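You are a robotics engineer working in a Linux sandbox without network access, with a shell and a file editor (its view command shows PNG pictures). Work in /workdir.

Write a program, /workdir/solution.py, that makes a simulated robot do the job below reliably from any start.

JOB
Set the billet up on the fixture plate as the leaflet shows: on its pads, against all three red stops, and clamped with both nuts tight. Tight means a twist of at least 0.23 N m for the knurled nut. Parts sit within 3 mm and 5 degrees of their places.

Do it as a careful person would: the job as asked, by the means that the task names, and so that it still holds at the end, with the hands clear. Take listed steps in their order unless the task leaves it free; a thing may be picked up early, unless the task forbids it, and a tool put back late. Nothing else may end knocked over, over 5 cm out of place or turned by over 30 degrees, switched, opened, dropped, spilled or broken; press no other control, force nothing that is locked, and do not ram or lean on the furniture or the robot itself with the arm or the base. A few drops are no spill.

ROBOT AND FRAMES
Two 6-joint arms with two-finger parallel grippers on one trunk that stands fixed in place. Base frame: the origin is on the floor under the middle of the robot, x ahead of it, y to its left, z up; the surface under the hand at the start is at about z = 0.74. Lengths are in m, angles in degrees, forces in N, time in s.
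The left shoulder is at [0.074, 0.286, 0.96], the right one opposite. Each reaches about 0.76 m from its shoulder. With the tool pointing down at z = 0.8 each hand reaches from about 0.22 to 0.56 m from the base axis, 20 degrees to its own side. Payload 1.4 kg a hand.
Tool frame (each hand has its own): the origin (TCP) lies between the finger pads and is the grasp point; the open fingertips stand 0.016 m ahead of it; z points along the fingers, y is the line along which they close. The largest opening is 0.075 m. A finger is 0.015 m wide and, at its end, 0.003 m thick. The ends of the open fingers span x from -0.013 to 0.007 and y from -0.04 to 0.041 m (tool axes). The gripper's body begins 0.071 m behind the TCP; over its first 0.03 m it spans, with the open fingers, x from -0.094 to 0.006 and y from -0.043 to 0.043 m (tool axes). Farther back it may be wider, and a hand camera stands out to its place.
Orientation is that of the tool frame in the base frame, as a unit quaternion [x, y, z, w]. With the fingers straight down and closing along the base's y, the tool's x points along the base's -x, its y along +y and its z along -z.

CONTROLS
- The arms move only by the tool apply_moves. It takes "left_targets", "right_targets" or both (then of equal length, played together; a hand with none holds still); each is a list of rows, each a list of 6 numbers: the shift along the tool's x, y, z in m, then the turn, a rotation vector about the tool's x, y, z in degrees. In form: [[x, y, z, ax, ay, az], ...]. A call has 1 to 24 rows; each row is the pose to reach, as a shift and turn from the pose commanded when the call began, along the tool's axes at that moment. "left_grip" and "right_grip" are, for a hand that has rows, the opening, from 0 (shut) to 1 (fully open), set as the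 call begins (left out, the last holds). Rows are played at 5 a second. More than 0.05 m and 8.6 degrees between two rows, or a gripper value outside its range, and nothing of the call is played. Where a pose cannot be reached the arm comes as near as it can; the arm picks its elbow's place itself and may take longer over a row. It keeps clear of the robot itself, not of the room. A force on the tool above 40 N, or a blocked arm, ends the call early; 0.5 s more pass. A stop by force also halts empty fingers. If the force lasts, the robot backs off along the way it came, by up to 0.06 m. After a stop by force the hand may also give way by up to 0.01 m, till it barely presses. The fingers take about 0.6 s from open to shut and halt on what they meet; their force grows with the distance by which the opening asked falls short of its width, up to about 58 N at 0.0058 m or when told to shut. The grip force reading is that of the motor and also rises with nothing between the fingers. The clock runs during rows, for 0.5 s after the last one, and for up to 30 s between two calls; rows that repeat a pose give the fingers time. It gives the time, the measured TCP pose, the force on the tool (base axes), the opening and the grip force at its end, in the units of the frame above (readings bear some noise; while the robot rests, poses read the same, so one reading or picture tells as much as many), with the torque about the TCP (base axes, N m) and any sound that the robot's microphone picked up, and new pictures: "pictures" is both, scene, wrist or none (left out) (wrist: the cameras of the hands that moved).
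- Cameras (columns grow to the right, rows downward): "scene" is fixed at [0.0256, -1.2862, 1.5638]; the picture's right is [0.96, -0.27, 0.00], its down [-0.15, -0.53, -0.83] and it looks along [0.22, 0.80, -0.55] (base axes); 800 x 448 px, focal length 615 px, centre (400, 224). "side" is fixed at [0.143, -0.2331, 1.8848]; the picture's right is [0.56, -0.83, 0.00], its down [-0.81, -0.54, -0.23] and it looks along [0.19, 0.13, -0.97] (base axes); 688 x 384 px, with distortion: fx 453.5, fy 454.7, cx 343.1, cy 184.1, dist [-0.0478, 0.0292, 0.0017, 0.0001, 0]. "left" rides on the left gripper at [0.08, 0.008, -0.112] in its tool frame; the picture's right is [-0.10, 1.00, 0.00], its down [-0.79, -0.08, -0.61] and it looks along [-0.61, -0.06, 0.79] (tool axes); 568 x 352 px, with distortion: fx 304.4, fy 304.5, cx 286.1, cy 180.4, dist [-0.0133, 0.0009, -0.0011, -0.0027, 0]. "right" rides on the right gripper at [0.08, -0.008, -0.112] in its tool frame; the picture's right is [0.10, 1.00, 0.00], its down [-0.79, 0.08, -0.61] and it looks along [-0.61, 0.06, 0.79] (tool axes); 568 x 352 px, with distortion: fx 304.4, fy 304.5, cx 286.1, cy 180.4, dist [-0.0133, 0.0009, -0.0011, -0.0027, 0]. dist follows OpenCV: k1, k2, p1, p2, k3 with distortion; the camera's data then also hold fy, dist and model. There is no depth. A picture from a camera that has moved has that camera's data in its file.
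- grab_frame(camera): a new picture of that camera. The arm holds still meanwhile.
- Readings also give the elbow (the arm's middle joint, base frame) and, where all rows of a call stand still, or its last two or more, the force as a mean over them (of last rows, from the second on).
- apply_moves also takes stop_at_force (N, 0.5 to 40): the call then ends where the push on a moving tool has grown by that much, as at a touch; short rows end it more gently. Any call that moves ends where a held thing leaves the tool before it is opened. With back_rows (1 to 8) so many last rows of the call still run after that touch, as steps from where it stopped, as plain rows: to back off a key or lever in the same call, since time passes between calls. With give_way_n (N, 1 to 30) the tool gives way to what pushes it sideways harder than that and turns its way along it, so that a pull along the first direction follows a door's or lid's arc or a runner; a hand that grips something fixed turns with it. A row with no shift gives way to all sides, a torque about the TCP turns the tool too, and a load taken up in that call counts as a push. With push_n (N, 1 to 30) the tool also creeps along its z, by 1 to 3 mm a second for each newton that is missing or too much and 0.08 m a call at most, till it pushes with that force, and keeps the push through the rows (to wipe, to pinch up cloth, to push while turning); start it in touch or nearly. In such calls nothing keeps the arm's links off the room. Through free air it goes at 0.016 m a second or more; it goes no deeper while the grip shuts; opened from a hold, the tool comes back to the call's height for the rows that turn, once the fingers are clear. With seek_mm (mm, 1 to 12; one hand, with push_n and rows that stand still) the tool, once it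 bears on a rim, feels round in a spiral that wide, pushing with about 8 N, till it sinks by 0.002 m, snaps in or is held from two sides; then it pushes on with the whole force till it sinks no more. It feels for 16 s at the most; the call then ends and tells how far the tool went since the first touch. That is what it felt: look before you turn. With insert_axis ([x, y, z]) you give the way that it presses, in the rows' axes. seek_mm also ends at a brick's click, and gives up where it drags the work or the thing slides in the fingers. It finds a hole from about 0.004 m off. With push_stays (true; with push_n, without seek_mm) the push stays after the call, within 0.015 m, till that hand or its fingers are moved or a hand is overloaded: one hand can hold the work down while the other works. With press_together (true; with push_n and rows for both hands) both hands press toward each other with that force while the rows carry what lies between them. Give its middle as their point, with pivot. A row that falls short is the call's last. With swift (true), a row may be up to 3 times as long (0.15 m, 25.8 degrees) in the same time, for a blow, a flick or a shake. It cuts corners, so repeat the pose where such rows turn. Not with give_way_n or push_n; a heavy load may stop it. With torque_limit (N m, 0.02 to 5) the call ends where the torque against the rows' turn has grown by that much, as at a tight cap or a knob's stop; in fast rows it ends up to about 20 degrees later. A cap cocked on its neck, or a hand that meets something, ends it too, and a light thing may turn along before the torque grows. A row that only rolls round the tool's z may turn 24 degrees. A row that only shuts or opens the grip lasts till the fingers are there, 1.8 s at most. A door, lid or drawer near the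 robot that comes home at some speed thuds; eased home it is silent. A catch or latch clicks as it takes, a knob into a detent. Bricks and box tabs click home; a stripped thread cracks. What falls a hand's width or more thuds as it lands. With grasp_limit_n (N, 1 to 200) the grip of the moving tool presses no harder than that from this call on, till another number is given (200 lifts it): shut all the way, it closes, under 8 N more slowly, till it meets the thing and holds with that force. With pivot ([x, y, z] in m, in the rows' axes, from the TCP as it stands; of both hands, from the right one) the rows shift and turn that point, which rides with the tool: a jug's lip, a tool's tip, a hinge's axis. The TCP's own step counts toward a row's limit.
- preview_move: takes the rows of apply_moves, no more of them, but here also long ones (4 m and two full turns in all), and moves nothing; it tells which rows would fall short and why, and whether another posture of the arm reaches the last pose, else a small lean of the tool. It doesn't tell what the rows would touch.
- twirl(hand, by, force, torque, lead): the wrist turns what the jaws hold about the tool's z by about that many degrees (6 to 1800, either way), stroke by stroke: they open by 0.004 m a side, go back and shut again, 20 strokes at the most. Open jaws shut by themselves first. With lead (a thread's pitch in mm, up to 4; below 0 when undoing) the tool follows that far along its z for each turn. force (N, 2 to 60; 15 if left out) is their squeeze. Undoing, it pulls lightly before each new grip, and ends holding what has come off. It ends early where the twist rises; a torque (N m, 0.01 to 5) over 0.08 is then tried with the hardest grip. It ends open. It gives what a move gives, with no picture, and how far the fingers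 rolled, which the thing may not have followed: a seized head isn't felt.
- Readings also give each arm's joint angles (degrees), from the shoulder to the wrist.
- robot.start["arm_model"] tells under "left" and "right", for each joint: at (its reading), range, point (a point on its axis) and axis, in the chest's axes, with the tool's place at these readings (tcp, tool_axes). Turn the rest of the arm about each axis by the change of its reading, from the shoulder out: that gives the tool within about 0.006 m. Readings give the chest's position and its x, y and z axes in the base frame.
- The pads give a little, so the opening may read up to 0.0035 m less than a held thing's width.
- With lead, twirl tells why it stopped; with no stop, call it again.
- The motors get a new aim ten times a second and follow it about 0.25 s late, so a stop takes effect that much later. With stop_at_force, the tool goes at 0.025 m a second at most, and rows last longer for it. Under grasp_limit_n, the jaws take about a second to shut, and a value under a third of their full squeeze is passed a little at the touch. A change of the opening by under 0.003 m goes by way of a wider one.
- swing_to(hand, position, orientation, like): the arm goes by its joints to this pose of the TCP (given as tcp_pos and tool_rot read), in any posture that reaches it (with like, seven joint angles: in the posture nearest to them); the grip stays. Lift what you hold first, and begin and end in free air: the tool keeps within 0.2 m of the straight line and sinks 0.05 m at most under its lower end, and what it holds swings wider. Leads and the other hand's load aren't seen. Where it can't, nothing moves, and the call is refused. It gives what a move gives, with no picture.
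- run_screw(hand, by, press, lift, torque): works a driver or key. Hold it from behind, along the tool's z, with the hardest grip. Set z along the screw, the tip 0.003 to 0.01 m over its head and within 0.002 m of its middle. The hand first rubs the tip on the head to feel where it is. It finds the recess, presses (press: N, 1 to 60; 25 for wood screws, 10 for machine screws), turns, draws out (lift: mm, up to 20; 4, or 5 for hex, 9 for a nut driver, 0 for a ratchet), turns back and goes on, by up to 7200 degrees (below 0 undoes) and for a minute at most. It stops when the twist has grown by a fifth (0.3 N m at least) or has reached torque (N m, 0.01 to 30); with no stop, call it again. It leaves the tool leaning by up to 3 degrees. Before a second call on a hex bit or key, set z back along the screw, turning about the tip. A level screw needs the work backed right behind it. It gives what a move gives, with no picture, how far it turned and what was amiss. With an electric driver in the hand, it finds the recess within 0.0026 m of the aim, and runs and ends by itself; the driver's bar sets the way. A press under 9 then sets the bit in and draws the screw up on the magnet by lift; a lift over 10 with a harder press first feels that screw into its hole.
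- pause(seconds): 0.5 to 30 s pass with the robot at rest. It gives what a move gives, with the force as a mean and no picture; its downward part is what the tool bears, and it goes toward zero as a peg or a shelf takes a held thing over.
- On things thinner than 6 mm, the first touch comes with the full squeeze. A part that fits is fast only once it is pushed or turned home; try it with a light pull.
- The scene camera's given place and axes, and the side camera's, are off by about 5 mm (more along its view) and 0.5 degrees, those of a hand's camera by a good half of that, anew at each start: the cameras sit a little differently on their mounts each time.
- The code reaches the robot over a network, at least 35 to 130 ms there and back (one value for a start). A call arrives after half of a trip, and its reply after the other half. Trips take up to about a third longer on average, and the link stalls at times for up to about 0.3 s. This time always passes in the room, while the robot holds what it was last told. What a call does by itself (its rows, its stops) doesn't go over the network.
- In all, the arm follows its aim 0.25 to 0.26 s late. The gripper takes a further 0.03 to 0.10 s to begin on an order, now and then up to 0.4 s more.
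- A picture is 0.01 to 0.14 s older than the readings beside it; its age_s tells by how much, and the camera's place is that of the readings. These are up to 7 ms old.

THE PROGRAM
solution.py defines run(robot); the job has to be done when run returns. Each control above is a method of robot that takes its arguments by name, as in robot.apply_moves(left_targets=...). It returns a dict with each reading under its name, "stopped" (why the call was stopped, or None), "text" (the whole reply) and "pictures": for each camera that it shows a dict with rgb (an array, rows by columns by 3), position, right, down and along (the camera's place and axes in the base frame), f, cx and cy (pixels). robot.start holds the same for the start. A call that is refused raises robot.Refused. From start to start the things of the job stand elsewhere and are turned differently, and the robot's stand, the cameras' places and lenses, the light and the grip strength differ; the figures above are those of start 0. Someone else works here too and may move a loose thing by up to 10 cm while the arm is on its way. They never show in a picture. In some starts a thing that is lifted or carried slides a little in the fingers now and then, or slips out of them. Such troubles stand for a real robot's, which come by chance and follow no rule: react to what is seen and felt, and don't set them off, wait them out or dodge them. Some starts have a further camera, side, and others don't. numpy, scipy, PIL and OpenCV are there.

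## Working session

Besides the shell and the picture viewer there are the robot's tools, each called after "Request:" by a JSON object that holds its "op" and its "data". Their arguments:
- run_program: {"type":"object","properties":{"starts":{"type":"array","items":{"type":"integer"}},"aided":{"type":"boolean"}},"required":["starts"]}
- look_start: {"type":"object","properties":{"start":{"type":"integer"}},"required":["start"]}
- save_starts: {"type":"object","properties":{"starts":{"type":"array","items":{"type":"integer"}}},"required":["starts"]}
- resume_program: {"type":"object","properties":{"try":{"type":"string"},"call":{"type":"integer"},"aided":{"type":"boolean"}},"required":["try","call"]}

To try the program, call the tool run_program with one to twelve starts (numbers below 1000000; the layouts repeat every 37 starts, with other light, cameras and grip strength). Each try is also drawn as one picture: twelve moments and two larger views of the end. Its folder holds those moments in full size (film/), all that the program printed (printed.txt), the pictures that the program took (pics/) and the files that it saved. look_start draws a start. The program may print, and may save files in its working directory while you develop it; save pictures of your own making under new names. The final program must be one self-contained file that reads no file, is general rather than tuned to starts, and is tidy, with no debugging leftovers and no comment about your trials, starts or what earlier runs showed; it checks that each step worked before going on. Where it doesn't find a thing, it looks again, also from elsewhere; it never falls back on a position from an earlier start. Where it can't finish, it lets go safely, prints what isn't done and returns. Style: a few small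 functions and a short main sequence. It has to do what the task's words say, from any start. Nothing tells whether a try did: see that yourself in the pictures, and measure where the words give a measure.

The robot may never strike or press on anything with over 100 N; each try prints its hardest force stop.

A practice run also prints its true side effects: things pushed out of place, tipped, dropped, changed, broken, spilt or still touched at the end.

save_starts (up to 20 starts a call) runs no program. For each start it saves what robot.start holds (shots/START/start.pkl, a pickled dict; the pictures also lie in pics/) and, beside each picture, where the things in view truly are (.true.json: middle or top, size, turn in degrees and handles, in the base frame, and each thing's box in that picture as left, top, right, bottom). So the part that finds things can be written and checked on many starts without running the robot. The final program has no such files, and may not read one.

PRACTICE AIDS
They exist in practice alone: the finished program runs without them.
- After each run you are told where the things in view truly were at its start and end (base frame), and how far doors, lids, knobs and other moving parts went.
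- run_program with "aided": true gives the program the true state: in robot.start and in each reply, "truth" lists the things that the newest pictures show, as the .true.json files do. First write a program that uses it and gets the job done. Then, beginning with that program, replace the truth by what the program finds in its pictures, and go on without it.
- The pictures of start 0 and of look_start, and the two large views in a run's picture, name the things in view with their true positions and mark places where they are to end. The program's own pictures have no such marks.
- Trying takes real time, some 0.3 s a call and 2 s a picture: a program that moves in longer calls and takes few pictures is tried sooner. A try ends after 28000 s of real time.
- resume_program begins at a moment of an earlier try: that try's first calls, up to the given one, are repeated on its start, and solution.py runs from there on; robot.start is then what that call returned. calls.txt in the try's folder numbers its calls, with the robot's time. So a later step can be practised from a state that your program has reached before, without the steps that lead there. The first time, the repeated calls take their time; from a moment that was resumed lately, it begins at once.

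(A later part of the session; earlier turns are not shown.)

```bash
cd /workdir && cat src/a_geom.py src/b_view.py src/c_arm.py src/d_shapes.py
```

```text
import functools
import itertools

import cv2
import numpy as np
from scipy.linalg import null_space
from scipy.optimize import least_squares
from scipy.spatial import ConvexHull
from scipy.spatial.transform import Rotation

# ---------------------------------------------------------------- geometry

UP = np.array([0.0, 0.0, 1.0])


def turn(axis, degrees):
    """Rotation matrix about the x, y or z axis."""
    c, s = np.cos(np.radians(degrees)), np.sin(np.radians(degrees))
    i, j = {"x": (1, 2), "y": (2, 0), "z": (0, 1)}[axis]
    m = np.eye(3)
    m[i, i], m[i, j], m[j, i], m[j, j] = c, -s, s, c
    return m


def pose(position=(0, 0, 0), rotation=np.eye(3)):
    m = np.eye(4)
    m[:3, :3], m[:3, 3] = rotation, position
    return m


def twist(v):
    """Pose from a shift (m) and a rotation vector (degrees)."""
    return pose(v[:3], cv2.Rodrigues(np.radians(v[3:6]))[0])


def untwist(m):
    return np.r_[m[:3, 3], Rotation.from_matrix(m[:3, :3]).as_rotvec(degrees=True)]


def inv(m):
    return pose(-m[:3, :3].T @ m[:3, 3], m[:3, :3].T)


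def apply(m, points):
    return np.asarray(points, float) @ m[:3, :3].T + m[:3, 3]


def raised(m, height):
    return pose(UP * height) @ m


def heading(v):
    return np.degrees(np.arctan2(v[1], v[0]))


def wrap(degrees):
    return (degrees + 180) % 360 - 180


def ramp(value, zero, one):
    return np.clip((value - zero) / (one - zero), 0, 1)


def pointing(yaw, pitch=0.0, roll=0.0):
    """Tool axes: fingers down, the camera facing `yaw`, the fingertips swung ahead by `pitch`."""
    return turn("z", yaw) @ turn("x", roll) @ turn("y", 180 - pitch)


# ---------------------------------------------------------------- arm kinematics

UPPER_ARM, FOREARM, ELBOW_BEND = 0.264, np.hypot(0.245, 0.06), np.degrees(np.arctan2(0.06, 0.245))
WRIST, HAND = 0.0736, np.array([0.044, 0.0, 0.1665])
JOINT_LOW = np.array([-140, -80, 29, -85, -85, -114])
JOINT_HIGH = np.array([140, 115, 165, 86, 85, 114])
INWARD = 83  # degrees that an arm may swing toward the other before it meets the trunk


def forward(base, q):
    """Tool pose at the joint angles q."""
    slope = np.radians([q[1], q[1] + q[2] - ELBOW_BEND, q[1] + q[2] + q[3]])
    links = np.array([UPPER_ARM, FOREARM, WRIST])
    wrist = base + turn("z", q[0]) @ [0.02 + links @ np.sin(slope), 0, links @ np.cos(slope)]
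    axes = turn("z", q[0]) @ turn("y", q[1] + q[2] + q[3]) @ turn("x", q[4]) @ turn("z", q[5])
    return pose(wrist + axes @ HAND, axes)


def inverse(base, tool):
    """Joint angles for a tool pose; the elbow's angle falls under its range when out of reach."""
    wrist = tool[:3, 3] - tool[:3, :3] @ HAND - base
    swing = heading(wrist)
    axes = turn("z", -swing) @ tool[:3, :3]
    slope = np.arctan2(axes[0, 2], axes[2, 2]) % (2 * np.pi)
    out = np.hypot(*wrist[:2]) - 0.02 - WRIST * np.sin(slope)
    up = wrist[2] - WRIST * np.cos(slope)
    cosine = (out**2 + up**2 - UPPER_ARM**2 - FOREARM**2) / (2 * UPPER_ARM * FOREARM)
    bend = np.arccos(np.clip(cosine, -1, 1))
    lift = np.degrees(np.arctan2(out, up) - np.arctan2(FOREARM * np.sin(bend), UPPER_ARM + FOREARM * np.cos(bend)))
    elbow = np.degrees(bend) + ELBOW_BEND - 1000 * max(cosine - 1, 0)
    return np.array([swing, lift, elbow, np.degrees(slope) - lift - elbow,
                     -np.degrees(np.arcsin(axes[1, 2])), heading(axes[1, 1::-1])])


# ---------------------------------------------------------------- pictures and the plate

TABLE, PLATE_TOP, PITCH = 0.74, 0.765, 0.02
PAD_HOLES = [(0.0, -0.04), (0.02, 0.04), (-0.02, 0.04)]
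STOP_HOLES = [(0.04, -0.04), (0.04, 0.02), (0.0, 0.06)]
HEEL_HOLES = [(0.0, -0.12), (0.0, 0.12)]
STUDS = [(0.0, -0.08), (0.0, 0.08)]
BOLTS = list(itertools.product((-0.06, 0.06), (-0.14, 0.14)))
GRID = [(round(i * PITCH, 2), round(j * PITCH, 2)) for i in range(-3, 4) for j in range(-7, 8)]
PLUGS = np.array([p for p in GRID if p not in PAD_HOLES + STOP_HOLES + HEEL_HOLES + STUDS + BOLTS])


def blur(image, sigma):
    return cv2.GaussianBlur(image, (0, 0), sigma)


def tones(rgb):
    """How light, how green and how warm each pixel is."""
    red, green, blue = cv2.split(np.log(rgb.astype(np.float32) + 12))
    return (red + green + blue) / 3, green - (red + blue) / 2, red - blue


class View:
    """One undistorted picture with the pose of its camera."""

    def __init__(self, picture):
        self.lens = np.array([[picture["f"], 0, picture["cx"]], [0, picture.get("fy", picture["f"]), picture["cy"]], [0, 0, 1.0]])
        self.rgb = cv2.undistort(np.ascontiguousarray(picture["rgb"]), self.lens, np.array(picture.get("dist", np.zeros(5)), float))
        axes = Rotation.from_matrix(np.transpose([picture["right"], picture["down"], picture["along"]]))
        self.pose = pose(picture["position"], axes.as_matrix())

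    @property
    def eye(self):
        return self.pose[:3, 3]

    def slopes(self):
        """How light and colour change along the picture's columns and rows."""
        image = blur(self.rgb.astype(np.float32) + 12, 0.8)
        around = blur(image, 2.5)
        mixes = np.float32([[1 / 3, 1 / 3, 1 / 3], [-1.25, 2.5, -1.25], [1.5, 0, -1.5]])
        return [cv2.Sobel(image, -1, *axis, scale=1 / 8) / around @ mixes.T for axis in ((1, 0), (0, 1))]

    def project(self, points, camera=None):
        local = apply(inv(self.pose if camera is None else camera), points) @ self.lens.T
        return local[..., :2] / np.maximum(local[..., 2:], 1e-3)

    def at_height(self, pixels, z):
        """Where the rays through these pixels meet the level z."""
        rays = np.insert(np.asarray(pixels, float), 2, 1, axis=-1) @ np.linalg.inv(self.lens).T @ self.pose[:3, :3].T
        return self.pose[:3, 3] + rays * (z - self.pose[2, 3]) / np.minimum(rays[..., 2:], -1e-3)

    def flat(self, image, frame, half, step, camera=None):
        """The image as it lies on the x-y plane of `frame`; NaN where the camera does not see it."""
        m = inv(self.pose if camera is None else camera) @ frame
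        warp = self.lens @ m[:3, [1, 0, 3]] @ [[step, 0, -half[1]], [0, step, -half[0]], [0, 0, 1]]
        rows, columns = (round(2 * h / step) + 1 for h in half)
        out = cv2.warpPerspective(image, warp, (columns, rows), flags=cv2.INTER_LINEAR | cv2.WARP_INVERSE_MAP, borderValue=np.nan)
        out[warp[2, 0] * np.arange(columns) + warp[2, 1] * np.arange(rows)[:, None] + warp[2, 2] < 0.01] = np.nan
        return out


def guess_plate(view):
    """Rough pose of the plate from its pattern of plugs and rings, and how well that matched."""
    step, centre, half = 0.002, np.array([0.42, -0.05, PLATE_TOP]), np.array([0.26, 0.36])
    warm = np.nan_to_num(view.flat(tones(view.rgb)[2], pose(centre), half, step))
    warm = np.clip(blur(warm, 1.5) - blur(warm, 5), -0.1, 0.3)
    found = []
    for yaw in range(-24, 25, 3):
        pattern = np.zeros((121, 181), np.float32)
        for points, value, radius in ((PLUGS, -0.15, 2), (PAD_HOLES + STOP_HOLES, 1, 4)):
            for x, y in np.array(points) @ turn("z", yaw)[:2, :2].T / step:
                cv2.circle(pattern, (round(y) + 90, round(x) + 60), radius, value, -1)
        match = cv2.filter2D(warm, -1, blur(pattern, 1.5) - blur(pattern, 5))
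        spot = np.array(np.unravel_index(match.argmax(), match.shape)) * step - half
        found.append((match.max(), pose(centre + [*spot, 0], turn("z", yaw))))
    return max(found, key=lambda f: f[0])


def find_plugs(view, plate, camera, search):
    """The blue plugs seen within `search` of where they are expected: their places and pixels."""
    step, half = 0.0005, np.array([0.08, 0.16])
    cold = -view.flat(tones(view.rgb)[2], plate, half, step, camera)
    radius = np.hypot(*np.mgrid[-16:17, -16:17]) * step
    disc, area = np.clip((0.00475 - radius) / step, 0, 1), 1.0 * (radius < 0.008)
    rim = area * (radius > 0.005)
    hidden = cv2.filter2D(np.isnan(cold).astype(np.float32), -1, area) > 0.5
    cold = blur(np.nan_to_num(cold), 1.5)
    match = cv2.filter2D(cold, -1, disc / disc.sum() - rim / rim.sum())
    mean, square = (cv2.filter2D(c, -1, area / area.sum()) for c in (cold, cold**2))
    clean = ~hidden & (match > 0.03) & (match**2 > 2.5 * (square - mean**2))
    n, places, seen = round(search / step), [], []
    for plug in PLUGS:
        i, j = np.round((plug + half) / step).astype(int)
        window = match[i - n:i + n + 1, j - n:j + n + 1]
        a, b = np.unravel_index(window.argmax(), window.shape)
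        if 0 < a < 2 * n and 0 < b < 2 * n and clean[i + a - n, j + b - n]:
            peak = [(s[0] - s[2]) / (2 * (s[0] - 2 * s[1] + s[2]) - 1e-9) for s in (window[a - 1:a + 2, b], window[a, b - 1:b + 2])]
            places.append([*plug, 0])
            seen.append([*(plug + (np.array([a, b]) - n + peak) * step), 0])
    places, seen = (apply(plate, np.reshape(p, (-1, 3))) for p in (places, seen))
    return places, view.project(seen, camera)


def sight_plate(view, plate, searches=(0.006, 0.003), doubt=(0.003, 0.5)):
    """The camera's pose as the plate's plugs tell it, and their number; (None, 0) with too few."""
    pivot = pose([0, 0, 0.14])
    camera = lambda v: view.pose @ pivot @ twist(v) @ inv(pivot)
    change, scale = np.zeros(6), np.repeat(doubt, 3)
    for search in searches:
        places, pixels = find_plugs(view, plate, camera(change), search)
        if len(places) < 6:
            return None, 0
        for noise in (1.5, 0.3):
            fit = least_squares(lambda v: np.r_[(view.project(places, camera(v)) - pixels).ravel() / noise, v / scale],
                                change, loss="cauchy", x_scale=scale, ftol=1e-4)
            change = fit.x
    good = np.sum(np.hypot(*fit.fun[:-6].reshape(-1, 2).T) < 2.5)
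    return (camera(change), good) if good >= max(6, 0.7 * len(places)) else (None, 0)


# ---------------------------------------------------------------- one arm

FULL_OPENING = 0.075
BACKLASH = np.array([0.13, 0.02, 0.01, 0.02, 0.06, 0.07])
# An arm's model: the joints' offsets (6) and sag (4), the camera's shift and turn (6), the base's shift and tilt (5).
MODEL_GUESS = np.r_[0, 0.7, 0, 0, 0, 0, 0.37, 0.05, 1.0, -0.6, np.zeros(6), 0, 0, 0, 0, -1.1]
MODEL_DOUBT = np.r_[[0.6] * 3, [3.0] * 3, 0.1, [0.2] * 3, [0.004] * 3, [0.4] * 3, [0.006] * 3, 0.2, 0.4]
FINGERTIPS = np.array([[0.0057, -0.0387, 0.0153], [0.0057, 0.0387, 0.0153]])


class Trouble(Exception):
    """A step did not work."""


def joint_errors(q, model):
    """How far the joints truly stand from their readings: fixed offsets, and sag under the arm's weight."""
    loads = np.sin(np.radians([q[1], q[1] + q[2] - ELBOW_BEND, q[1] + q[2] + q[3], q[4]]))
    return model[:6] + np.r_[0, model[6:10] * loads, 0]


class Arm:
    """An arm with its hand and camera. Poses are true ones: `model` leads from the readings to them."""

    def __init__(self, robot, side):
        self.robot, self.side = robot, side
        self.base = np.array([0.06, 0.3 if side == "left" else -0.3, 0.96])
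        self.adopt(MODEL_GUESS)
        self.sightings, self.tips = [], None
        self.q, self.lag, self.bias = np.zeros(6), np.zeros(6), np.zeros(6)
        self.note(robot.start)
        self.aim, self.home = self.read, self.polar(-35, 0.25, 1.0, 10)
        self.parked, self.astray = False, True
        self.mount = inv(self.read) @ View(robot.start["pictures"][side]).pose

    def adopt(self, model):
        self.model, self.unfoot = model, inv(self.footing(model))

    def note(self, reply):
        self.reply = reply
        self.read = pose(self.reading("tcp_pos"), Rotation.from_quat(self.reading("tool_rot")).as_matrix())
        q = inverse(self.base, self.read)
        self.q, self.lag = q, np.clip(self.lag + q - self.q, -BACKLASH, BACKLASH)
        return reply

    def reading(self, name):
        return self.reply[f"{self.side}_{name}"]

    def polar(self, inward, radius, height, pitch):
        """A pose of the tool at this angle toward the robot's middle and this distance from the arm's base."""
        yaw = -inward * np.sign(self.base[1])
        return pose(self.base * [1, 1, 0] + turn("z", yaw) @ [radius, 0, height], pointing(yaw, pitch))

    def footing(self, model):
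        return pose(self.base) @ twist(np.r_[model[16:], 0]) @ pose(-self.base)

    def tool_at(self, q, model):
        return self.footing(model) @ forward(self.base, q + joint_errors(q, model))

    def mount_of(self, model):
        return pose(model[10:13]) @ self.mount @ twist(np.r_[0, 0, 0, model[13:16]])

    @property
    def tool(self):
        return self.tool_at(self.q - self.lag, self.model)

    def joints(self, tool):
        """The readings at which the tool is at this pose."""
        q = inverse(self.base, self.unfoot @ tool)
        return q - joint_errors(q - joint_errors(q, self.model), self.model)

    def room(self, tool):
        """Degrees by which the tightest joint is within its range at this pose."""
        q = self.joints(tool)
        return min(np.min(q - JOINT_LOW), np.min(JOINT_HIGH - q), INWARD + q[0] * np.sign(self.base[1]))

    def play(self, path, opening=None, **options):
        """Runs through these joint angles in one call; tells whether it got to the end."""
        aims = [forward(self.base, q + self.bias) for q in path]
        options[f"{self.side}_targets"] = [untwist(inv(self.aim) @ aim).tolist() for aim in aims]
        if opening is not None:
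            options[f"{self.side}_grip"] = min(opening / FULL_OPENING, 1.0)
        reply = self.note(self.robot.apply_moves(**options))
        arrived = not reply["stopped"] and "out of reach" not in reply["text"]
        self.aim, self.astray = (aims[-1], self.astray) if arrived else (self.read, True)
        return arrived

    def regain_aim(self):
        """After a stop the commanded pose is known only roughly: this sets it anew, in free air."""
        if self.astray:
            reply = self.note(self.robot.swing_to(hand=self.side, position=self.aim[:3, 3].tolist(), like=self.reading("joint angles"),
                                                  orientation=Rotation.from_matrix(self.aim[:3, :3]).as_quat().tolist()))
            self.astray = bool(reply["stopped"])
        return not self.astray

    @property
    def goal(self):
        """The joint angles that were last asked for."""
        return inverse(self.base, self.aim) - self.bias

    @property
    def target(self):
        return self.tool_at(self.goal, self.model)

    def glide(self, tools, step=0.035, **options):
        """Passes through these poses at an even pace of `step` a row."""
        path = np.array([self.goal] + [self.joints(tool) for tool in tools])
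        tools = [forward(self.base, q) for q in path]
        moves = np.array([untwist(inv(a) @ b) for a, b in zip(tools, tools[1:])])
        way = np.r_[0, np.cumsum(np.maximum(np.linalg.norm(moves[:, :3], axis=1) / step, np.linalg.norm(moves[:, 3:], axis=1) / 6))]
        marks = np.linspace(0, way[-1], int(way[-1]) + 2)[1:]
        rows = np.transpose([np.interp(marks, way, joint) for joint in path.T])
        return all(self.play(rows[i:i + 24], **options) for i in range(0, len(rows), 24))

    def within_reach(self, tool):
        """The same place, with the fingers swung outward as far as the joints' ranges demand."""
        outward = turn("z", heading(tool[:3, 3] - self.base))
        for lean in range(0, 60):
            leaning = pose(tool[:3, 3], outward @ turn("y", -lean) @ outward.T @ tool[:3, :3])
            if self.room(leaning) > 0:
                return leaning
        return tool

    def line(self, tool, step=0.01, **options):
        """Moves the tool straight to a pose."""
        start = self.target
        way = untwist(inv(start) @ tool)
        return self.glide([self.within_reach(start @ twist(way * k)) for k in np.linspace(0, 1, 7)[1:]], step, **options)

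    def arc(self, start, end):
        """The poses between two others as the joints turn evenly, never under the lower of the two."""
        first, last, floor = self.joints(start), self.joints(end), min(start[2, 3], end[2, 3])
        tools = [self.tool_at(q, self.model) for q in np.linspace(first, last, int(np.abs(last - first).max() / 4) + 2)]
        return [self.within_reach(raised(tool, max(floor - tool[2, 3], 0))) for tool in tools[1:]]

    def swing(self, tool):
        return self.glide(self.arc(self.target, self.within_reach(tool)))

    def settle(self, tool, tolerance=0.0008, tries=6):
        """Lowers the tool to a pose, anew and with a better aim until the soft joints have come there."""
        for attempt in range(tries):
            if attempt:
                self.bias = np.clip(self.bias + 0.7 * (self.joints(tool) - self.q + self.lag), -2, 2)
            self.glide([self.within_reach(raised(tool, 0.009)), tool], 0.0025)
            log(settle=attempt, side=self.side, bias=self.bias, miss=(self.tool - tool)[:3, 3], tol=tolerance)
            if np.linalg.norm((self.tool - tool)[:3, 3] * [1, 1, 0.6]) < tolerance:
                return

    def grip(self, opening, **options):
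        self.play([self.goal] * 3, opening, **options)

    def holds(self, width):
        return -0.0045 < self.reading("opening") - width < 0.002 + width / 12 and self.reading("grip_force") > 5

    def look(self):
        self.play([self.goal], pictures="wrist")
        view = View(self.reply["pictures"][self.side])
        view.arm, view.q, view.opening = self, self.q - self.lag, self.reading("opening")
        return self.locate(view)

    def locate(self, view):
        view.tool = self.tool_at(view.q, self.model)
        view.pose = view.tool @ self.mount_of(self.model)
        return view

    def sight(self, view, plate, searches, doubt):
        """Keeps the view for calibrating if it shows the plate well."""
        camera, plugs = sight_plate(view, plate, searches, doubt)
        if plugs >= 20:
            self.sightings.append((view, inv(plate) @ camera))


# ---------------------------------------------------------------- calibration on the plate

def find_fingertips(views, mount):
    """Pixels of the two open fingertips: all else differs from view to view."""
    image = np.percentile([view.rgb.mean(axis=2) for view in views], 70, axis=0).astype(np.float32)
    tips = []
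    for tip in FINGERTIPS:
        end, root = views[0].project([tip, tip + [0, 0.003 * np.sign(tip[1]), -0.036]], mount)
        corner = np.round(end).astype(int) - 24
        window = cv2.resize(image[corner[1]:corner[1] + 48, corner[0]:corner[0] + 48], None, fx=4, fy=4, interpolation=cv2.INTER_CUBIC)
        dark = (np.argwhere(window < np.mean(np.percentile(window, [5, 70])))[:, ::-1] + 0.5) / 4 - 0.5 + corner
        reach = dark @ (end - root) / np.linalg.norm(end - root)
        tips.append(dark[reach > reach.max() - 2].mean(axis=0))
    return np.array(tips)


def calibrate(arms, plate):
    """Fits both arms' models and the plate's pose to the sightings; gives that pose."""
    pivot, noise = pose([0, 0, 0.14]), np.repeat([0.0008, 0.15], 3)
    plate_at = lambda x: pose([x[0], x[1], PLATE_TOP], turn("z", x[2]))

    def misfit(x):
        parts = []
        for arm, model in zip(arms, x[3:].reshape(2, -1)):
            mount = arm.mount_of(model)
            parts += [untwist(inv(plate_at(x) @ seen @ pivot) @ arm.tool_at(view.q, model) @ mount @ pivot) / noise
                      for view, seen in arm.sightings]
            parts += [(arm.sightings[0][0].project(FINGERTIPS, mount) - arm.tips).ravel() / 0.7, (model - MODEL_GUESS) / MODEL_DOUBT]
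        return np.concatenate(parts)

    x = np.r_[plate[:2, 3], heading(plate[:, 0]), MODEL_GUESS, MODEL_GUESS]
    for scale in (20, 2):
        x = least_squares(misfit, x, x_scale=np.r_[0.01, 0.01, 2, MODEL_DOUBT, MODEL_DOUBT], loss="soft_l1", f_scale=scale, ftol=1e-3).x
    for arm, model in zip(arms, x[3:].reshape(2, -1)):
        arm.adopt(model)
    return plate_at(x)


# ---------------------------------------------------------------- shapes

class Solid:
    """A convex body (corners in mm): its bounding planes, and points along its edges with the faces that meet there."""

    def __init__(self, corners):
        hull = ConvexHull(np.array(corners) / 1000)
        self.corners, self.planes = hull.points[hull.vertices], np.unique(hull.equations.round(6), axis=0)
        edges = []
        for i, j in zip(np.repeat(np.arange(hull.nsimplex), 3), hull.neighbors.ravel()):
            normals = hull.equations[[i, j], :3]
            if i < j and normals[0] @ normals[1] < 0.9999:
                a, b = hull.points[np.intersect1d(hull.simplices[i], hull.simplices[j])]
                n = max(round(np.linalg.norm(b - a) / 0.003), 1)
                edges += [[a + (b - a) * (k + 0.5) / n, (b - a) / n, *normals] for k in range(n)]
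        self.edges, self.faces = np.array(edges), hull.points[hull.simplices]

    def skin(self, pitch):
        """Points all over the surface."""
        points = []
        for face in self.faces:
            n = int(np.linalg.norm(face - np.roll(face, 1, axis=0), axis=1).max() / pitch) + 1
            points += [np.array([i, j, n - i - j]) / n @ face for i in range(n + 1) for j in range(n + 1 - i)]
        return np.array(points)[np.unique(np.round(np.array(points) * 2 / pitch), axis=0, return_index=True)[1]]

    def distance(self, points):
        """About how far the points lie outside the body."""
        return np.max(points @ self.planes[:, :3].T + self.planes[:, 3], axis=-1)

    def hides(self, points, eye, margin):
        """Which points the body, grown by the margin, hides from the eye."""
        depth, rate = points @ self.planes[:, :3].T + self.planes[:, 3] - margin, (eye - points) @ self.planes[:, :3].T + 1e-12
        crossing = -depth / rate
        return np.where(rate < 0, crossing, 0).max(axis=1, initial=0) < np.where(rate > 0, crossing, 1).min(axis=1)


def rod(diameter, low, high, stretch=0, x=0, y=0):
    """An upright cylinder at x, y, or a slot if stretched along x."""
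    ring = [(np.cos(a), np.sin(a)) for a in np.radians(np.arange(7.5, 360, 15))]
    return Solid([(x + (diameter * c + stretch * np.sign(c)) / 2, y + diameter * s / 2, z) for c, s in ring for z in (low, high)])


def block(xs, ys, zs):
    return Solid(list(itertools.product(xs, ys, zs)))


FINGER_SIDE = [(6.5, 16, 3), (-4.5, 14, 3), (-21.5, -8, 7), (7, -12, 7.5)], [(-21.5, -8, 7), (7, -12, 7.5), (-47.5, -46, 22), (-70, -62, 25), (9, -62, 25), (-70, -80, 25), (9, -80, 25)]
FINGERS = {side: [Solid([(x, side * y, z) for x, z, thick in part for y in (0, thick)]) for part in FINGER_SIDE] for side in (-1, 1)}
PALM = [block((-94, 10), (-50, 50), (-165, -68)), block((-70, 9), (-45, 45), (-85, -60))]
CAMERA = block((58, 100), (-24, 24), (-140, -98))


def hand_solids(opening):
    """The hand's bodies, each with its shift in the tool frame."""
    return [(solid, np.array([0, side * opening / 2, 0])) for side in FINGERS for solid in FINGERS[side]] + [(solid, np.zeros(3)) for solid in PALM]


@functools.lru_cache(maxsize=48)
def hand_mask(view):
    """0 where the hand covers the picture, else 1."""
    mask = np.ones(view.rgb.shape[:2], np.uint8)
    for solid, shift in hand_solids(view.opening):
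        corners = np.maximum(solid.corners + shift, [-1, -1, -0.1])
        cv2.fillConvexPoly(mask, cv2.convexHull(view.project(apply(view.tool, corners)).astype(np.int32)), 0)
    return cv2.erode(mask, np.ones((9, 9), np.uint8))
```

```bash
cd /workdir && cat src/e_fit.py src/f_parts.py src/g_find.py
```

```text
# ---------------------------------------------------------------- fitting a shape to the edges in pictures

def shown(points, view, blockers):
    """Which points lie in the picture, hidden neither by the hand nor by the blockers."""
    pixels = view.project(points)
    keep = np.all((pixels > 6) & (pixels < np.array(view.rgb.shape[1::-1]) - 6), axis=1)
    hand = [(solid, view.tool @ pose(shift), 0.0006) for solid, shift in hand_solids(view.opening)]
    for solid, where, margin in [(*blocker, -0.0003) for blocker in blockers] + hand:
        keep &= ~solid.hides(apply(inv(where), points), apply(inv(where), view.eye), margin)
    return keep


def outline(shape, place, view, blockers):
    """Points on the edges that the view shows of the shape, and each one's extent in the picture."""
    points, along, *normals = np.concatenate([solid.edges for solid in shape]).transpose(1, 0, 2)
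    eye = apply(inv(place), view.eye)
    first, second = (np.sum(normal * (eye - points), axis=1) > 0 for normal in normals)
    keep = (first != second) | (first & (np.sum(normals[0] * normals[1], axis=1) < 0.96))
    points, along = apply(place, points[keep]), along[keep] @ place[:3, :3].T
    keep = shown(points, view, [(solid, place) for solid in shape] + list(blockers))
    return points[keep], (view.project(points + along) - view.project(points))[keep]


def outline_length(shape, place, view, blockers=()):
    return np.linalg.norm(outline(shape, place, view, blockers)[1], axis=1).sum()


def unhidden(shape, place, view, blockers):
    """Whether the blockers leave much of the shape in view."""
    return outline_length(shape, place, view, blockers) > 20 + 0.35 * outline_length(shape, place, view)


def edge_evidence(view, points, extents):
    """For each set of points, how clearly an edge runs through them in the given directions."""
    pixels = view.project(points).astype(np.float32)
    dx, dy = (cv2.remap(slope, pixels, None, cv2.INTER_LINEAR) for slope in view.slopes())
    lengths = np.linalg.norm(extents, axis=1)
    tx, ty = (extents / lengths[:, None]).astype(np.float32).T[..., None]
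    across, along = (np.sqrt(np.einsum("ijk,ijk->ij", v, v)) for v in (dx * ty - dy * tx, dx * tx + dy * ty))
    return np.log((across + 0.015) / (0.7 * along + 0.02)) @ lengths / lengths.sum()


def fit(shape, place, view, pivot, shifts, turns=(), blockers=()):
    """The shift and the turn about `pivot`, within those given, that best fit the edges; and how clear these are."""
    points, extents = outline(shape, place, view, blockers)
    freedoms, best = np.array([np.r_[s, 0, 0, 0] for s in shifts] + [np.r_[0, 0, 0, t] for t in turns]), 0
    if np.linalg.norm(extents, axis=1).sum() < 20:
        return np.zeros(6), 0.0
    random = np.random.default_rng(0)
    for reach in (1, 0.3, 0.15, 0.08, 0.04, 0.02):
        trials = np.clip(best + reach * random.uniform(-1, 1, (100 * len(freedoms) ** 2 if reach == 1 else 60, len(freedoms))), -1, 1)
        trials[0] = best
        moves = trials @ freedoms
        turned = (points - pivot) @ Rotation.from_rotvec(-moves[:, 3:], degrees=True).as_matrix()
        scores = edge_evidence(view, turned + pivot + moves[:, None, :3], extents)
        k = np.argmax(scores - 0.03 * np.sum(trials**2, axis=1))
        best = trials[k]
    return moves[k], scores[k]


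def tint(kind, place, view, blockers):
    """For a yellow or red part, how far its body has such a colour in the view (or shines); else 1."""
    points = apply(place, kind.core)
    points = points[shown(points, view, [(solid, place) for solid in kind.shape[1:]] + list(blockers))]
    if len(points) < 15:
        return 1.0
    light, _, warm = tones(cv2.remap(view.rgb, view.project(points).astype(np.float32)[None], None, cv2.INTER_LINEAR))
    return ramp(np.mean((warm > view.arm.table[2] + 0.25) | (light > 5.45)), 0.45, 0.9)


def moved(place, pivot, move):
    return pose(pivot) @ twist(move) @ pose(-pivot) @ place


def measure(kind, place, views, reach, slack=(0.02, 0.02, 0.002), blockers=()):
    """Fits a part in each view. Gives the place where the lines of sight meet, and each view's score for clear edges there."""
    middle = apply(place, [0, 0, kind.height / 2])
    turns = [] if kind.round and abs(place[2, 2]) > 0.7 else [UP * reach * (1500 if kind.round else 700)]
    planes = np.array([null_space([middle - view.eye]).T for view in views])
    moves, scores = map(np.array, zip(*(fit(kind.shape, place, view, middle, reach * plane, turns, blockers) for view, plane in zip(views, planes))))
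    if kind.warm:
        scores = scores * [tint(kind, moved(place, middle, move), view, blockers) for move, view in zip(moves, views)]
    across, misses = planes.transpose(0, 2, 1) @ planes, 0
    errors = np.array([0.05 * np.sum((view.eye - middle) ** 2) for view in views])
    for _ in range(6):
        weights = np.maximum(scores, 0.01) ** 2 / (errors**2 + misses**2)
        firmness = np.diag(np.power(slack, -2)) + np.tensordot(weights, across, 1)
        shift = np.linalg.solve(firmness, np.einsum("i,ijk,ik->j", weights, across, moves[:, :3]))
        misses = np.linalg.norm(np.einsum("ijk,ik->ij", across, moves[:, :3] - shift), axis=1)
    spin = np.average(moves[:, 3:], axis=0, weights=weights)
    return moved(place, middle, np.r_[shift, spin]), scores * np.exp(-(misses / (0.003 + errors)) ** 2)


# ---------------------------------------------------------------- the parts and their seats

class Kind:
    """A kind of part; its frame is at the middle of its underside. Sizes are given in mm.

    width: between the fingers; low: height of the fingertips on it; along: where along its length it may be gripped;
    entry: how far over its seat it first has to fit; drop: how far over its seat it is let go;
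    seats: x, y, z and turn on the plate; spins: the turns that leave it the same; warm: whether it is yellow or red.
    """

    def __init__(self, name, shape, width=0, low=0, entry=0, seats=(), spins=range(0, 360, 15), along=(0,), drop=0, warm=False):
        self.name, self.shape, self.spins, self.along, self.warm = name, shape, spins, along, warm
        self.width, self.low, self.entry, self.drop = np.array([width, low, entry, drop]) / 1000
        self.seats = [pose([x, y, z / 1000], turn("z", yaw)) for x, y, z, yaw in seats]
        self.corners = np.concatenate([solid.corners for solid in shape])
        self.skin = np.concatenate([solid.skin(0.008) for solid in shape]) if width else None
        self.core = 0.7 * shape[0].skin(0.005) + 0.3 * shape[0].corners.mean(axis=0) if warm else None
        self.height, self.round = self.corners[:, 2].max(), len(spins) > 2

    def laid(self, spot, tilt):
        """The part's place when it rests at this tilt with its main body over the spot."""
        axes = turn("y", tilt)
        return spot @ pose([-axes[0, 2] * self.shape[0].corners[:, 2].mean(), 0, -np.min(self.corners @ axes[2])], axes)

    def like(self, place, other):
        """The same place, with the part turned about its own axis to match another place as far as it is symmetric."""
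        spin = inv(place) @ other
        spin = heading([spin[0, 0] + spin[1, 1], spin[1, 0] - spin[0, 1]])
        return place @ pose(rotation=turn("z", spin if self.round else min(self.spins, key=lambda s: abs(wrap(s - spin)))))


def peg(name, width, height, low, holes, **more):
    return Kind(name, [rod(width, 13, height), rod(8, 0, 13)], width, low, 13, [(*hole, -13, 0) for hole in holes], **more)


STRAP_SIDE = [(-47, 0), (47, 0), (47, 4.5), (32.5, 12), (-47, 12)]
PAD = peg("pad", 16, 27, 17, PAD_HOLES, warm=True)
STOP = peg("stop", 16, 45, 28, STOP_HOLES, along=(0, 7), warm=True)
PILLAR = peg("heel pillar", 20, 57, 39, HEEL_HOLES, along=(0, 8))
BILLET = Kind("billet", [block((-52, 52), (-28, 28), (0, 30))], 56, 14, 18, [(0.004, 0, 14, 90)], (0, 180), along=(0, -35, 35))
STRAP = Kind("strap", [Solid([(x, y, z) for x, z in STRAP_SIDE for y in (-13, 13)]), rod(9, 12, 12.1, 4, 5)], 26, 2.5, 26,
             [(0, -0.085, 44, 90), (0, 0.085, 44, -90)], (0,), along=(-3, -28, 22))
WASHER = Kind("washer", [rod(23, 0, 5), rod(9.5, 5, 5.1)], 23, -2, 14, [(*stud, 56, 0) for stud in STUDS], drop=4)
NUT = Kind("nut", [rod(29.5, 10, 20), rod(16, 0, 10), rod(8.5, 20, 20.1)], 29.5, 8, 9, [(*stud, 61, 0) for stud in STUDS], warm=True)
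PEGS = PAD, STOP, PILLAR
STEPS = PAD, STOP, BILLET, PILLAR, STRAP, WASHER, NUT

RACK = Kind("rack", [block((-70, 70), (-70, 70), (0, 20))], 140, 0, 0, [(0, 0, 7, 0)], (0, 180))
STAND = Kind("washer stand", [block((-50, 50), (-22, 22), (0, 6))], 44, 0, 0, [(0, 0, 18, 0)], (0, 180))
PLATE = Kind("plate", [block((-75, 75), (-150, 150), (-25, 0))]
             + [rod(size, 0, top, y=1000 * y) for _, y in STUDS for size, top in ((15, 7), (8, 70))])
LEAFLET = Kind("leaflet", [block((15 * k - 4, 200), (-215, 215), (0, 26 * k + 20)) for k in range(11)])
TRUNK = Kind("trunk", [block((-100, 168), (-500, 500), (600, 853))] + [rod(100, 800, 1100, x=60, y=y) for y in (-300, 300)])


# ---------------------------------------------------------------- finding the parts

class Thing:
    def __init__(self, kind, place, score=0.0):
        self.kind, self.place, self.score, self.seated = kind, place, score, False

    @property
    def centre(self):
        return apply(self.place, [0, 0, self.kind.height / 2])

    def covers(self, point, margin=0.0):
        """Whether the thing lies at, over or under this point."""
        column = apply(inv(self.place), [[*point[:2], z] for z in np.arange(TABLE, TABLE + 0.12, 0.003)])
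        return any(solid.distance(column).min() < margin for solid in self.kind.shape)


def table_colour(views):
    """Light, green and warmth of the table top as one camera shows it."""
    pixels = np.concatenate([np.dstack(tones(v.rgb))[10:120:8, 100:460:8].reshape(-1, 3) for v in views])
    return np.median(pixels[pixels[:, 1] > np.percentile(pixels[:, 1], 70) - 0.03], axis=0)


@functools.lru_cache(maxsize=48)
def colour_maps(view):
    """How far each pixel has each of the parts' colours; NaN on the hand."""
    light, green, warm = (blur(c, 0.8) - t for c, t in zip(tones(view.rgb), view.arm.table))
    grey = ramp(green, -0.03, -0.09) * ramp(np.abs(warm + 0.02), 0.22, 0.14)
    maps = {"yellow": ramp(warm, 0.3, 0.55) * ramp(green, -0.15, -0.05), "red": ramp(green, -0.2, -0.35) * ramp(warm, 0.3, 0.6),
            "wood": ramp(np.abs(warm - 0.27), 0.17, 0.1) * ramp(np.abs(green + 0.05), 0.1, 0.06),
            "dark": grey * ramp(light, -0.1, -0.4), "grey": grey, "pale": ramp(green, -0.03, -0.07)}
    return {name: np.where(hand_mask(view) > 0, image, np.nan).astype(np.float16) for name, image in maps.items()}


def mosaic(views, colour, centre, half, step):
    """A map of one colour on the level of `centre`, mostly from the views that are nearest."""
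    total = weights = 0
    x, y = (np.linspace(c - h, c + h, round(2 * h / step) + 1, dtype=np.float32) for c, h in zip(centre, half))
    for view in views:
        image, eye = view.flat(np.float32(colour_maps(view)[colour]), pose(centre), half, step), np.float32(view.eye)
        weight = np.isfinite(image) / ((x[:, None] - eye[0]) ** 2 + (y - eye[1]) ** 2 + 0.06) ** 4
        total, weights = total + weight * np.nan_to_num(image), weights + weight
    return total / (weights + 1)


def patches(views, colour, size, centre, half, count, least=0.2):
    """The best matches for a level patch of that colour and size, with their strength."""
    step, band = 0.002, 0.004 + min(size) / 6
    image, n = mosaic(views, colour, centre, half, step), round((np.hypot(*size) / 2 + band) / step)
    grid, yaws, matches = np.dstack(np.mgrid[-n:n + 1, -n:n + 1]) * step, range(0, 180, 6) if max(size) > 0.03 else [0], []
    for yaw in yaws:
        beyond = np.max(np.abs(grid @ turn("z", yaw)[:2, :2]) - np.divide(size, 2), axis=2) if len(yaws) > 1 else np.linalg.norm(grid, axis=2) - size[0] / 2
        inside, around = beyond < 0, (beyond > step / 2) & (beyond < band + step / 2)
        matches.append(cv2.filter2D(image, -1, inside / inside.sum() - around / around.sum()))
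    best, found = np.max(matches, axis=0), []
    while len(found) < count and best.max() > least:
        i, j = np.unravel_index(best.argmax(), best.shape)
        yaw = yaws[np.argmax([match[i, j] for match in matches])]
        found.append((best.max(), pose(centre + [i * step - half[0], j * step - half[1], 0], turn("z", yaw))))
        cv2.circle(best, (int(j), int(i)), round((0.5 * size[0] + 0.4 * size[1]) / step), 0, -1)
    return found


def best_views(views, kind, place, blockers=(), count=4):
    """The nearest views that show the thing clear of the hand and of the blockers."""
    corners, good = apply(place, kind.corners), []
    for view in sorted(views, key=lambda v: np.linalg.norm(v.eye - place[:3, 3])):
        pixels = view.project(corners).astype(np.float32)[None]
        if len(good) < count and cv2.remap(hand_mask(view), pixels, None, cv2.INTER_NEAREST).mean() > (0.7 if kind.round else 0.5):
            if not blockers or unhidden(kind.shape, place, view, blockers):
                good.append(view)
    return good


def silhouettes(views, kind, resting, centre, half, count):
    """The best matches for the edges of a part that rests in this pose, shifted about; with their strength."""
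    step, n, found = 0.002, 15, []
    grid = np.dstack([*np.mgrid[-n:n, -n:n] * step, np.zeros((2 * n, 2 * n))]).reshape(-1, 1, 3)
    for x, y in itertools.product(*(np.arange(c - h + n * step, c + h, 2 * n * step) for c, h in zip(centre, half))):
        place = pose([x, y, 0]) @ resting
        outlines = [(view, *outline(kind.shape, place, view, ())) for view in best_views(views, kind, place)]
        maps = [edge_evidence(view, points + grid, extents).reshape(2 * n, -1) for view, points, extents in outlines if len(points) > 10]
        if len(maps) > 1:
            match = np.mean([cv2.dilate(image, np.ones((3, 3))) for image in maps], axis=0).ravel()
            found.append((match.max(), pose(grid[match.argmax(), 0] + [x, y, 0], turn("z", heading(resting[:, 1]) - 90))))
    return sorted(found, key=lambda f: -f[0])[:count]


def best_posture(kind, spot, tilts, views, blockers):
    """Of the ways in which a part may rest at this spot, the one with the most edges in the views, and its score."""
    def tried(place, seeing):
        place, scores = measure(kind, place, seeing, 0.007, blockers=blockers)
        return (scores - 0.6) @ [outline_length(kind.shape, place, view, blockers) for view in seeing], place, scores.mean()

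    yaws = (range(0, 360, 24) if kind in (PAD, NUT) else (0, 180)) if tilts[0] % 180 or kind is STRAP else (0,)
    places = [kind.laid(spot @ pose(rotation=turn("z", yaw)), tilt) for tilt in tilts for yaw in yaws]
    if len(places) > 4:
        places = sorted(places, key=lambda place: -tried(place, views[:1])[0])[:4]
    return max((tried(place, views) for place in places), key=lambda t: t[0])[1:]


SIGNS = {  # for each way of resting: the part's tilts, and the colour, size and height of the patch that it shows
    RACK: [((0,), "wood", (0.14, 0.14), 0.02)],
    STAND: [((0,), "wood", (0.1, 0.044), 0.006)],
    BILLET: [((0,), "grey", (0.104, 0.056), 0.03)],
    STRAP: [((0,), "dark", (0.094, 0.026), 0.009)],
    NUT: [((0,), "yellow", (0.03, 0.03), 0.017), ((180,), "yellow", (0.03, 0.03), 0.009), ((56, 90), "yellow", (0.026, 0.026), 0.014)],
    STOP: [((0, 180), "red", (0.016, 0.016), 0.036), ((90,), "red", (0.032, 0.016), 0.008)],
    PAD: [((0,), "yellow", (0.016, 0.016), 0.022), ((180,), "yellow", (0.016, 0.016), 0.009), ((90,), "yellow", (0.016, 0.016), 0.008)],
    WASHER: [((0,), "grey", (0.024, 0.024), 0.005)],
    PILLAR: [((0, 180), "grey", (0.02, 0.02), 0.057), ((90,), "grey", (0.044, 0.016), 0.016)],
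}


def find_leaflet(views, plate):
    """The leaflet's place, from its pale lower edge beyond the plate."""
    step, half, centre = 0.004, np.array([0.3, 0.45]), np.r_[plate[:2, 3] + [0.3, 0], TABLE]
    image, grid, found = mosaic(views, "pale", centre, half, step), np.dstack(np.mgrid[-60:61, -60:61]) * step, []
    for yaw in range(-30, 31, 2):
        x, y = (grid @ turn("z", yaw)[:2, :2]).transpose(2, 0, 1)
        inside, around = (x > 0) & (x < 0.03) & (abs(y) < 0.21), (abs(x) < 0.03) & (abs(y) < 0.235)
        match = cv2.filter2D(image, -1, (2.0 * inside - around) / inside.sum())[35:115]
        i, j = np.unravel_index(match.argmax(), match.shape)
        found.append((match.max(), pose(centre + [(i + 35) * step - half[0], j * step - half[1], 0], turn("z", yaw))))
    return Thing(LEAFLET, *max(found, key=lambda f: f[0])[::-1])
```

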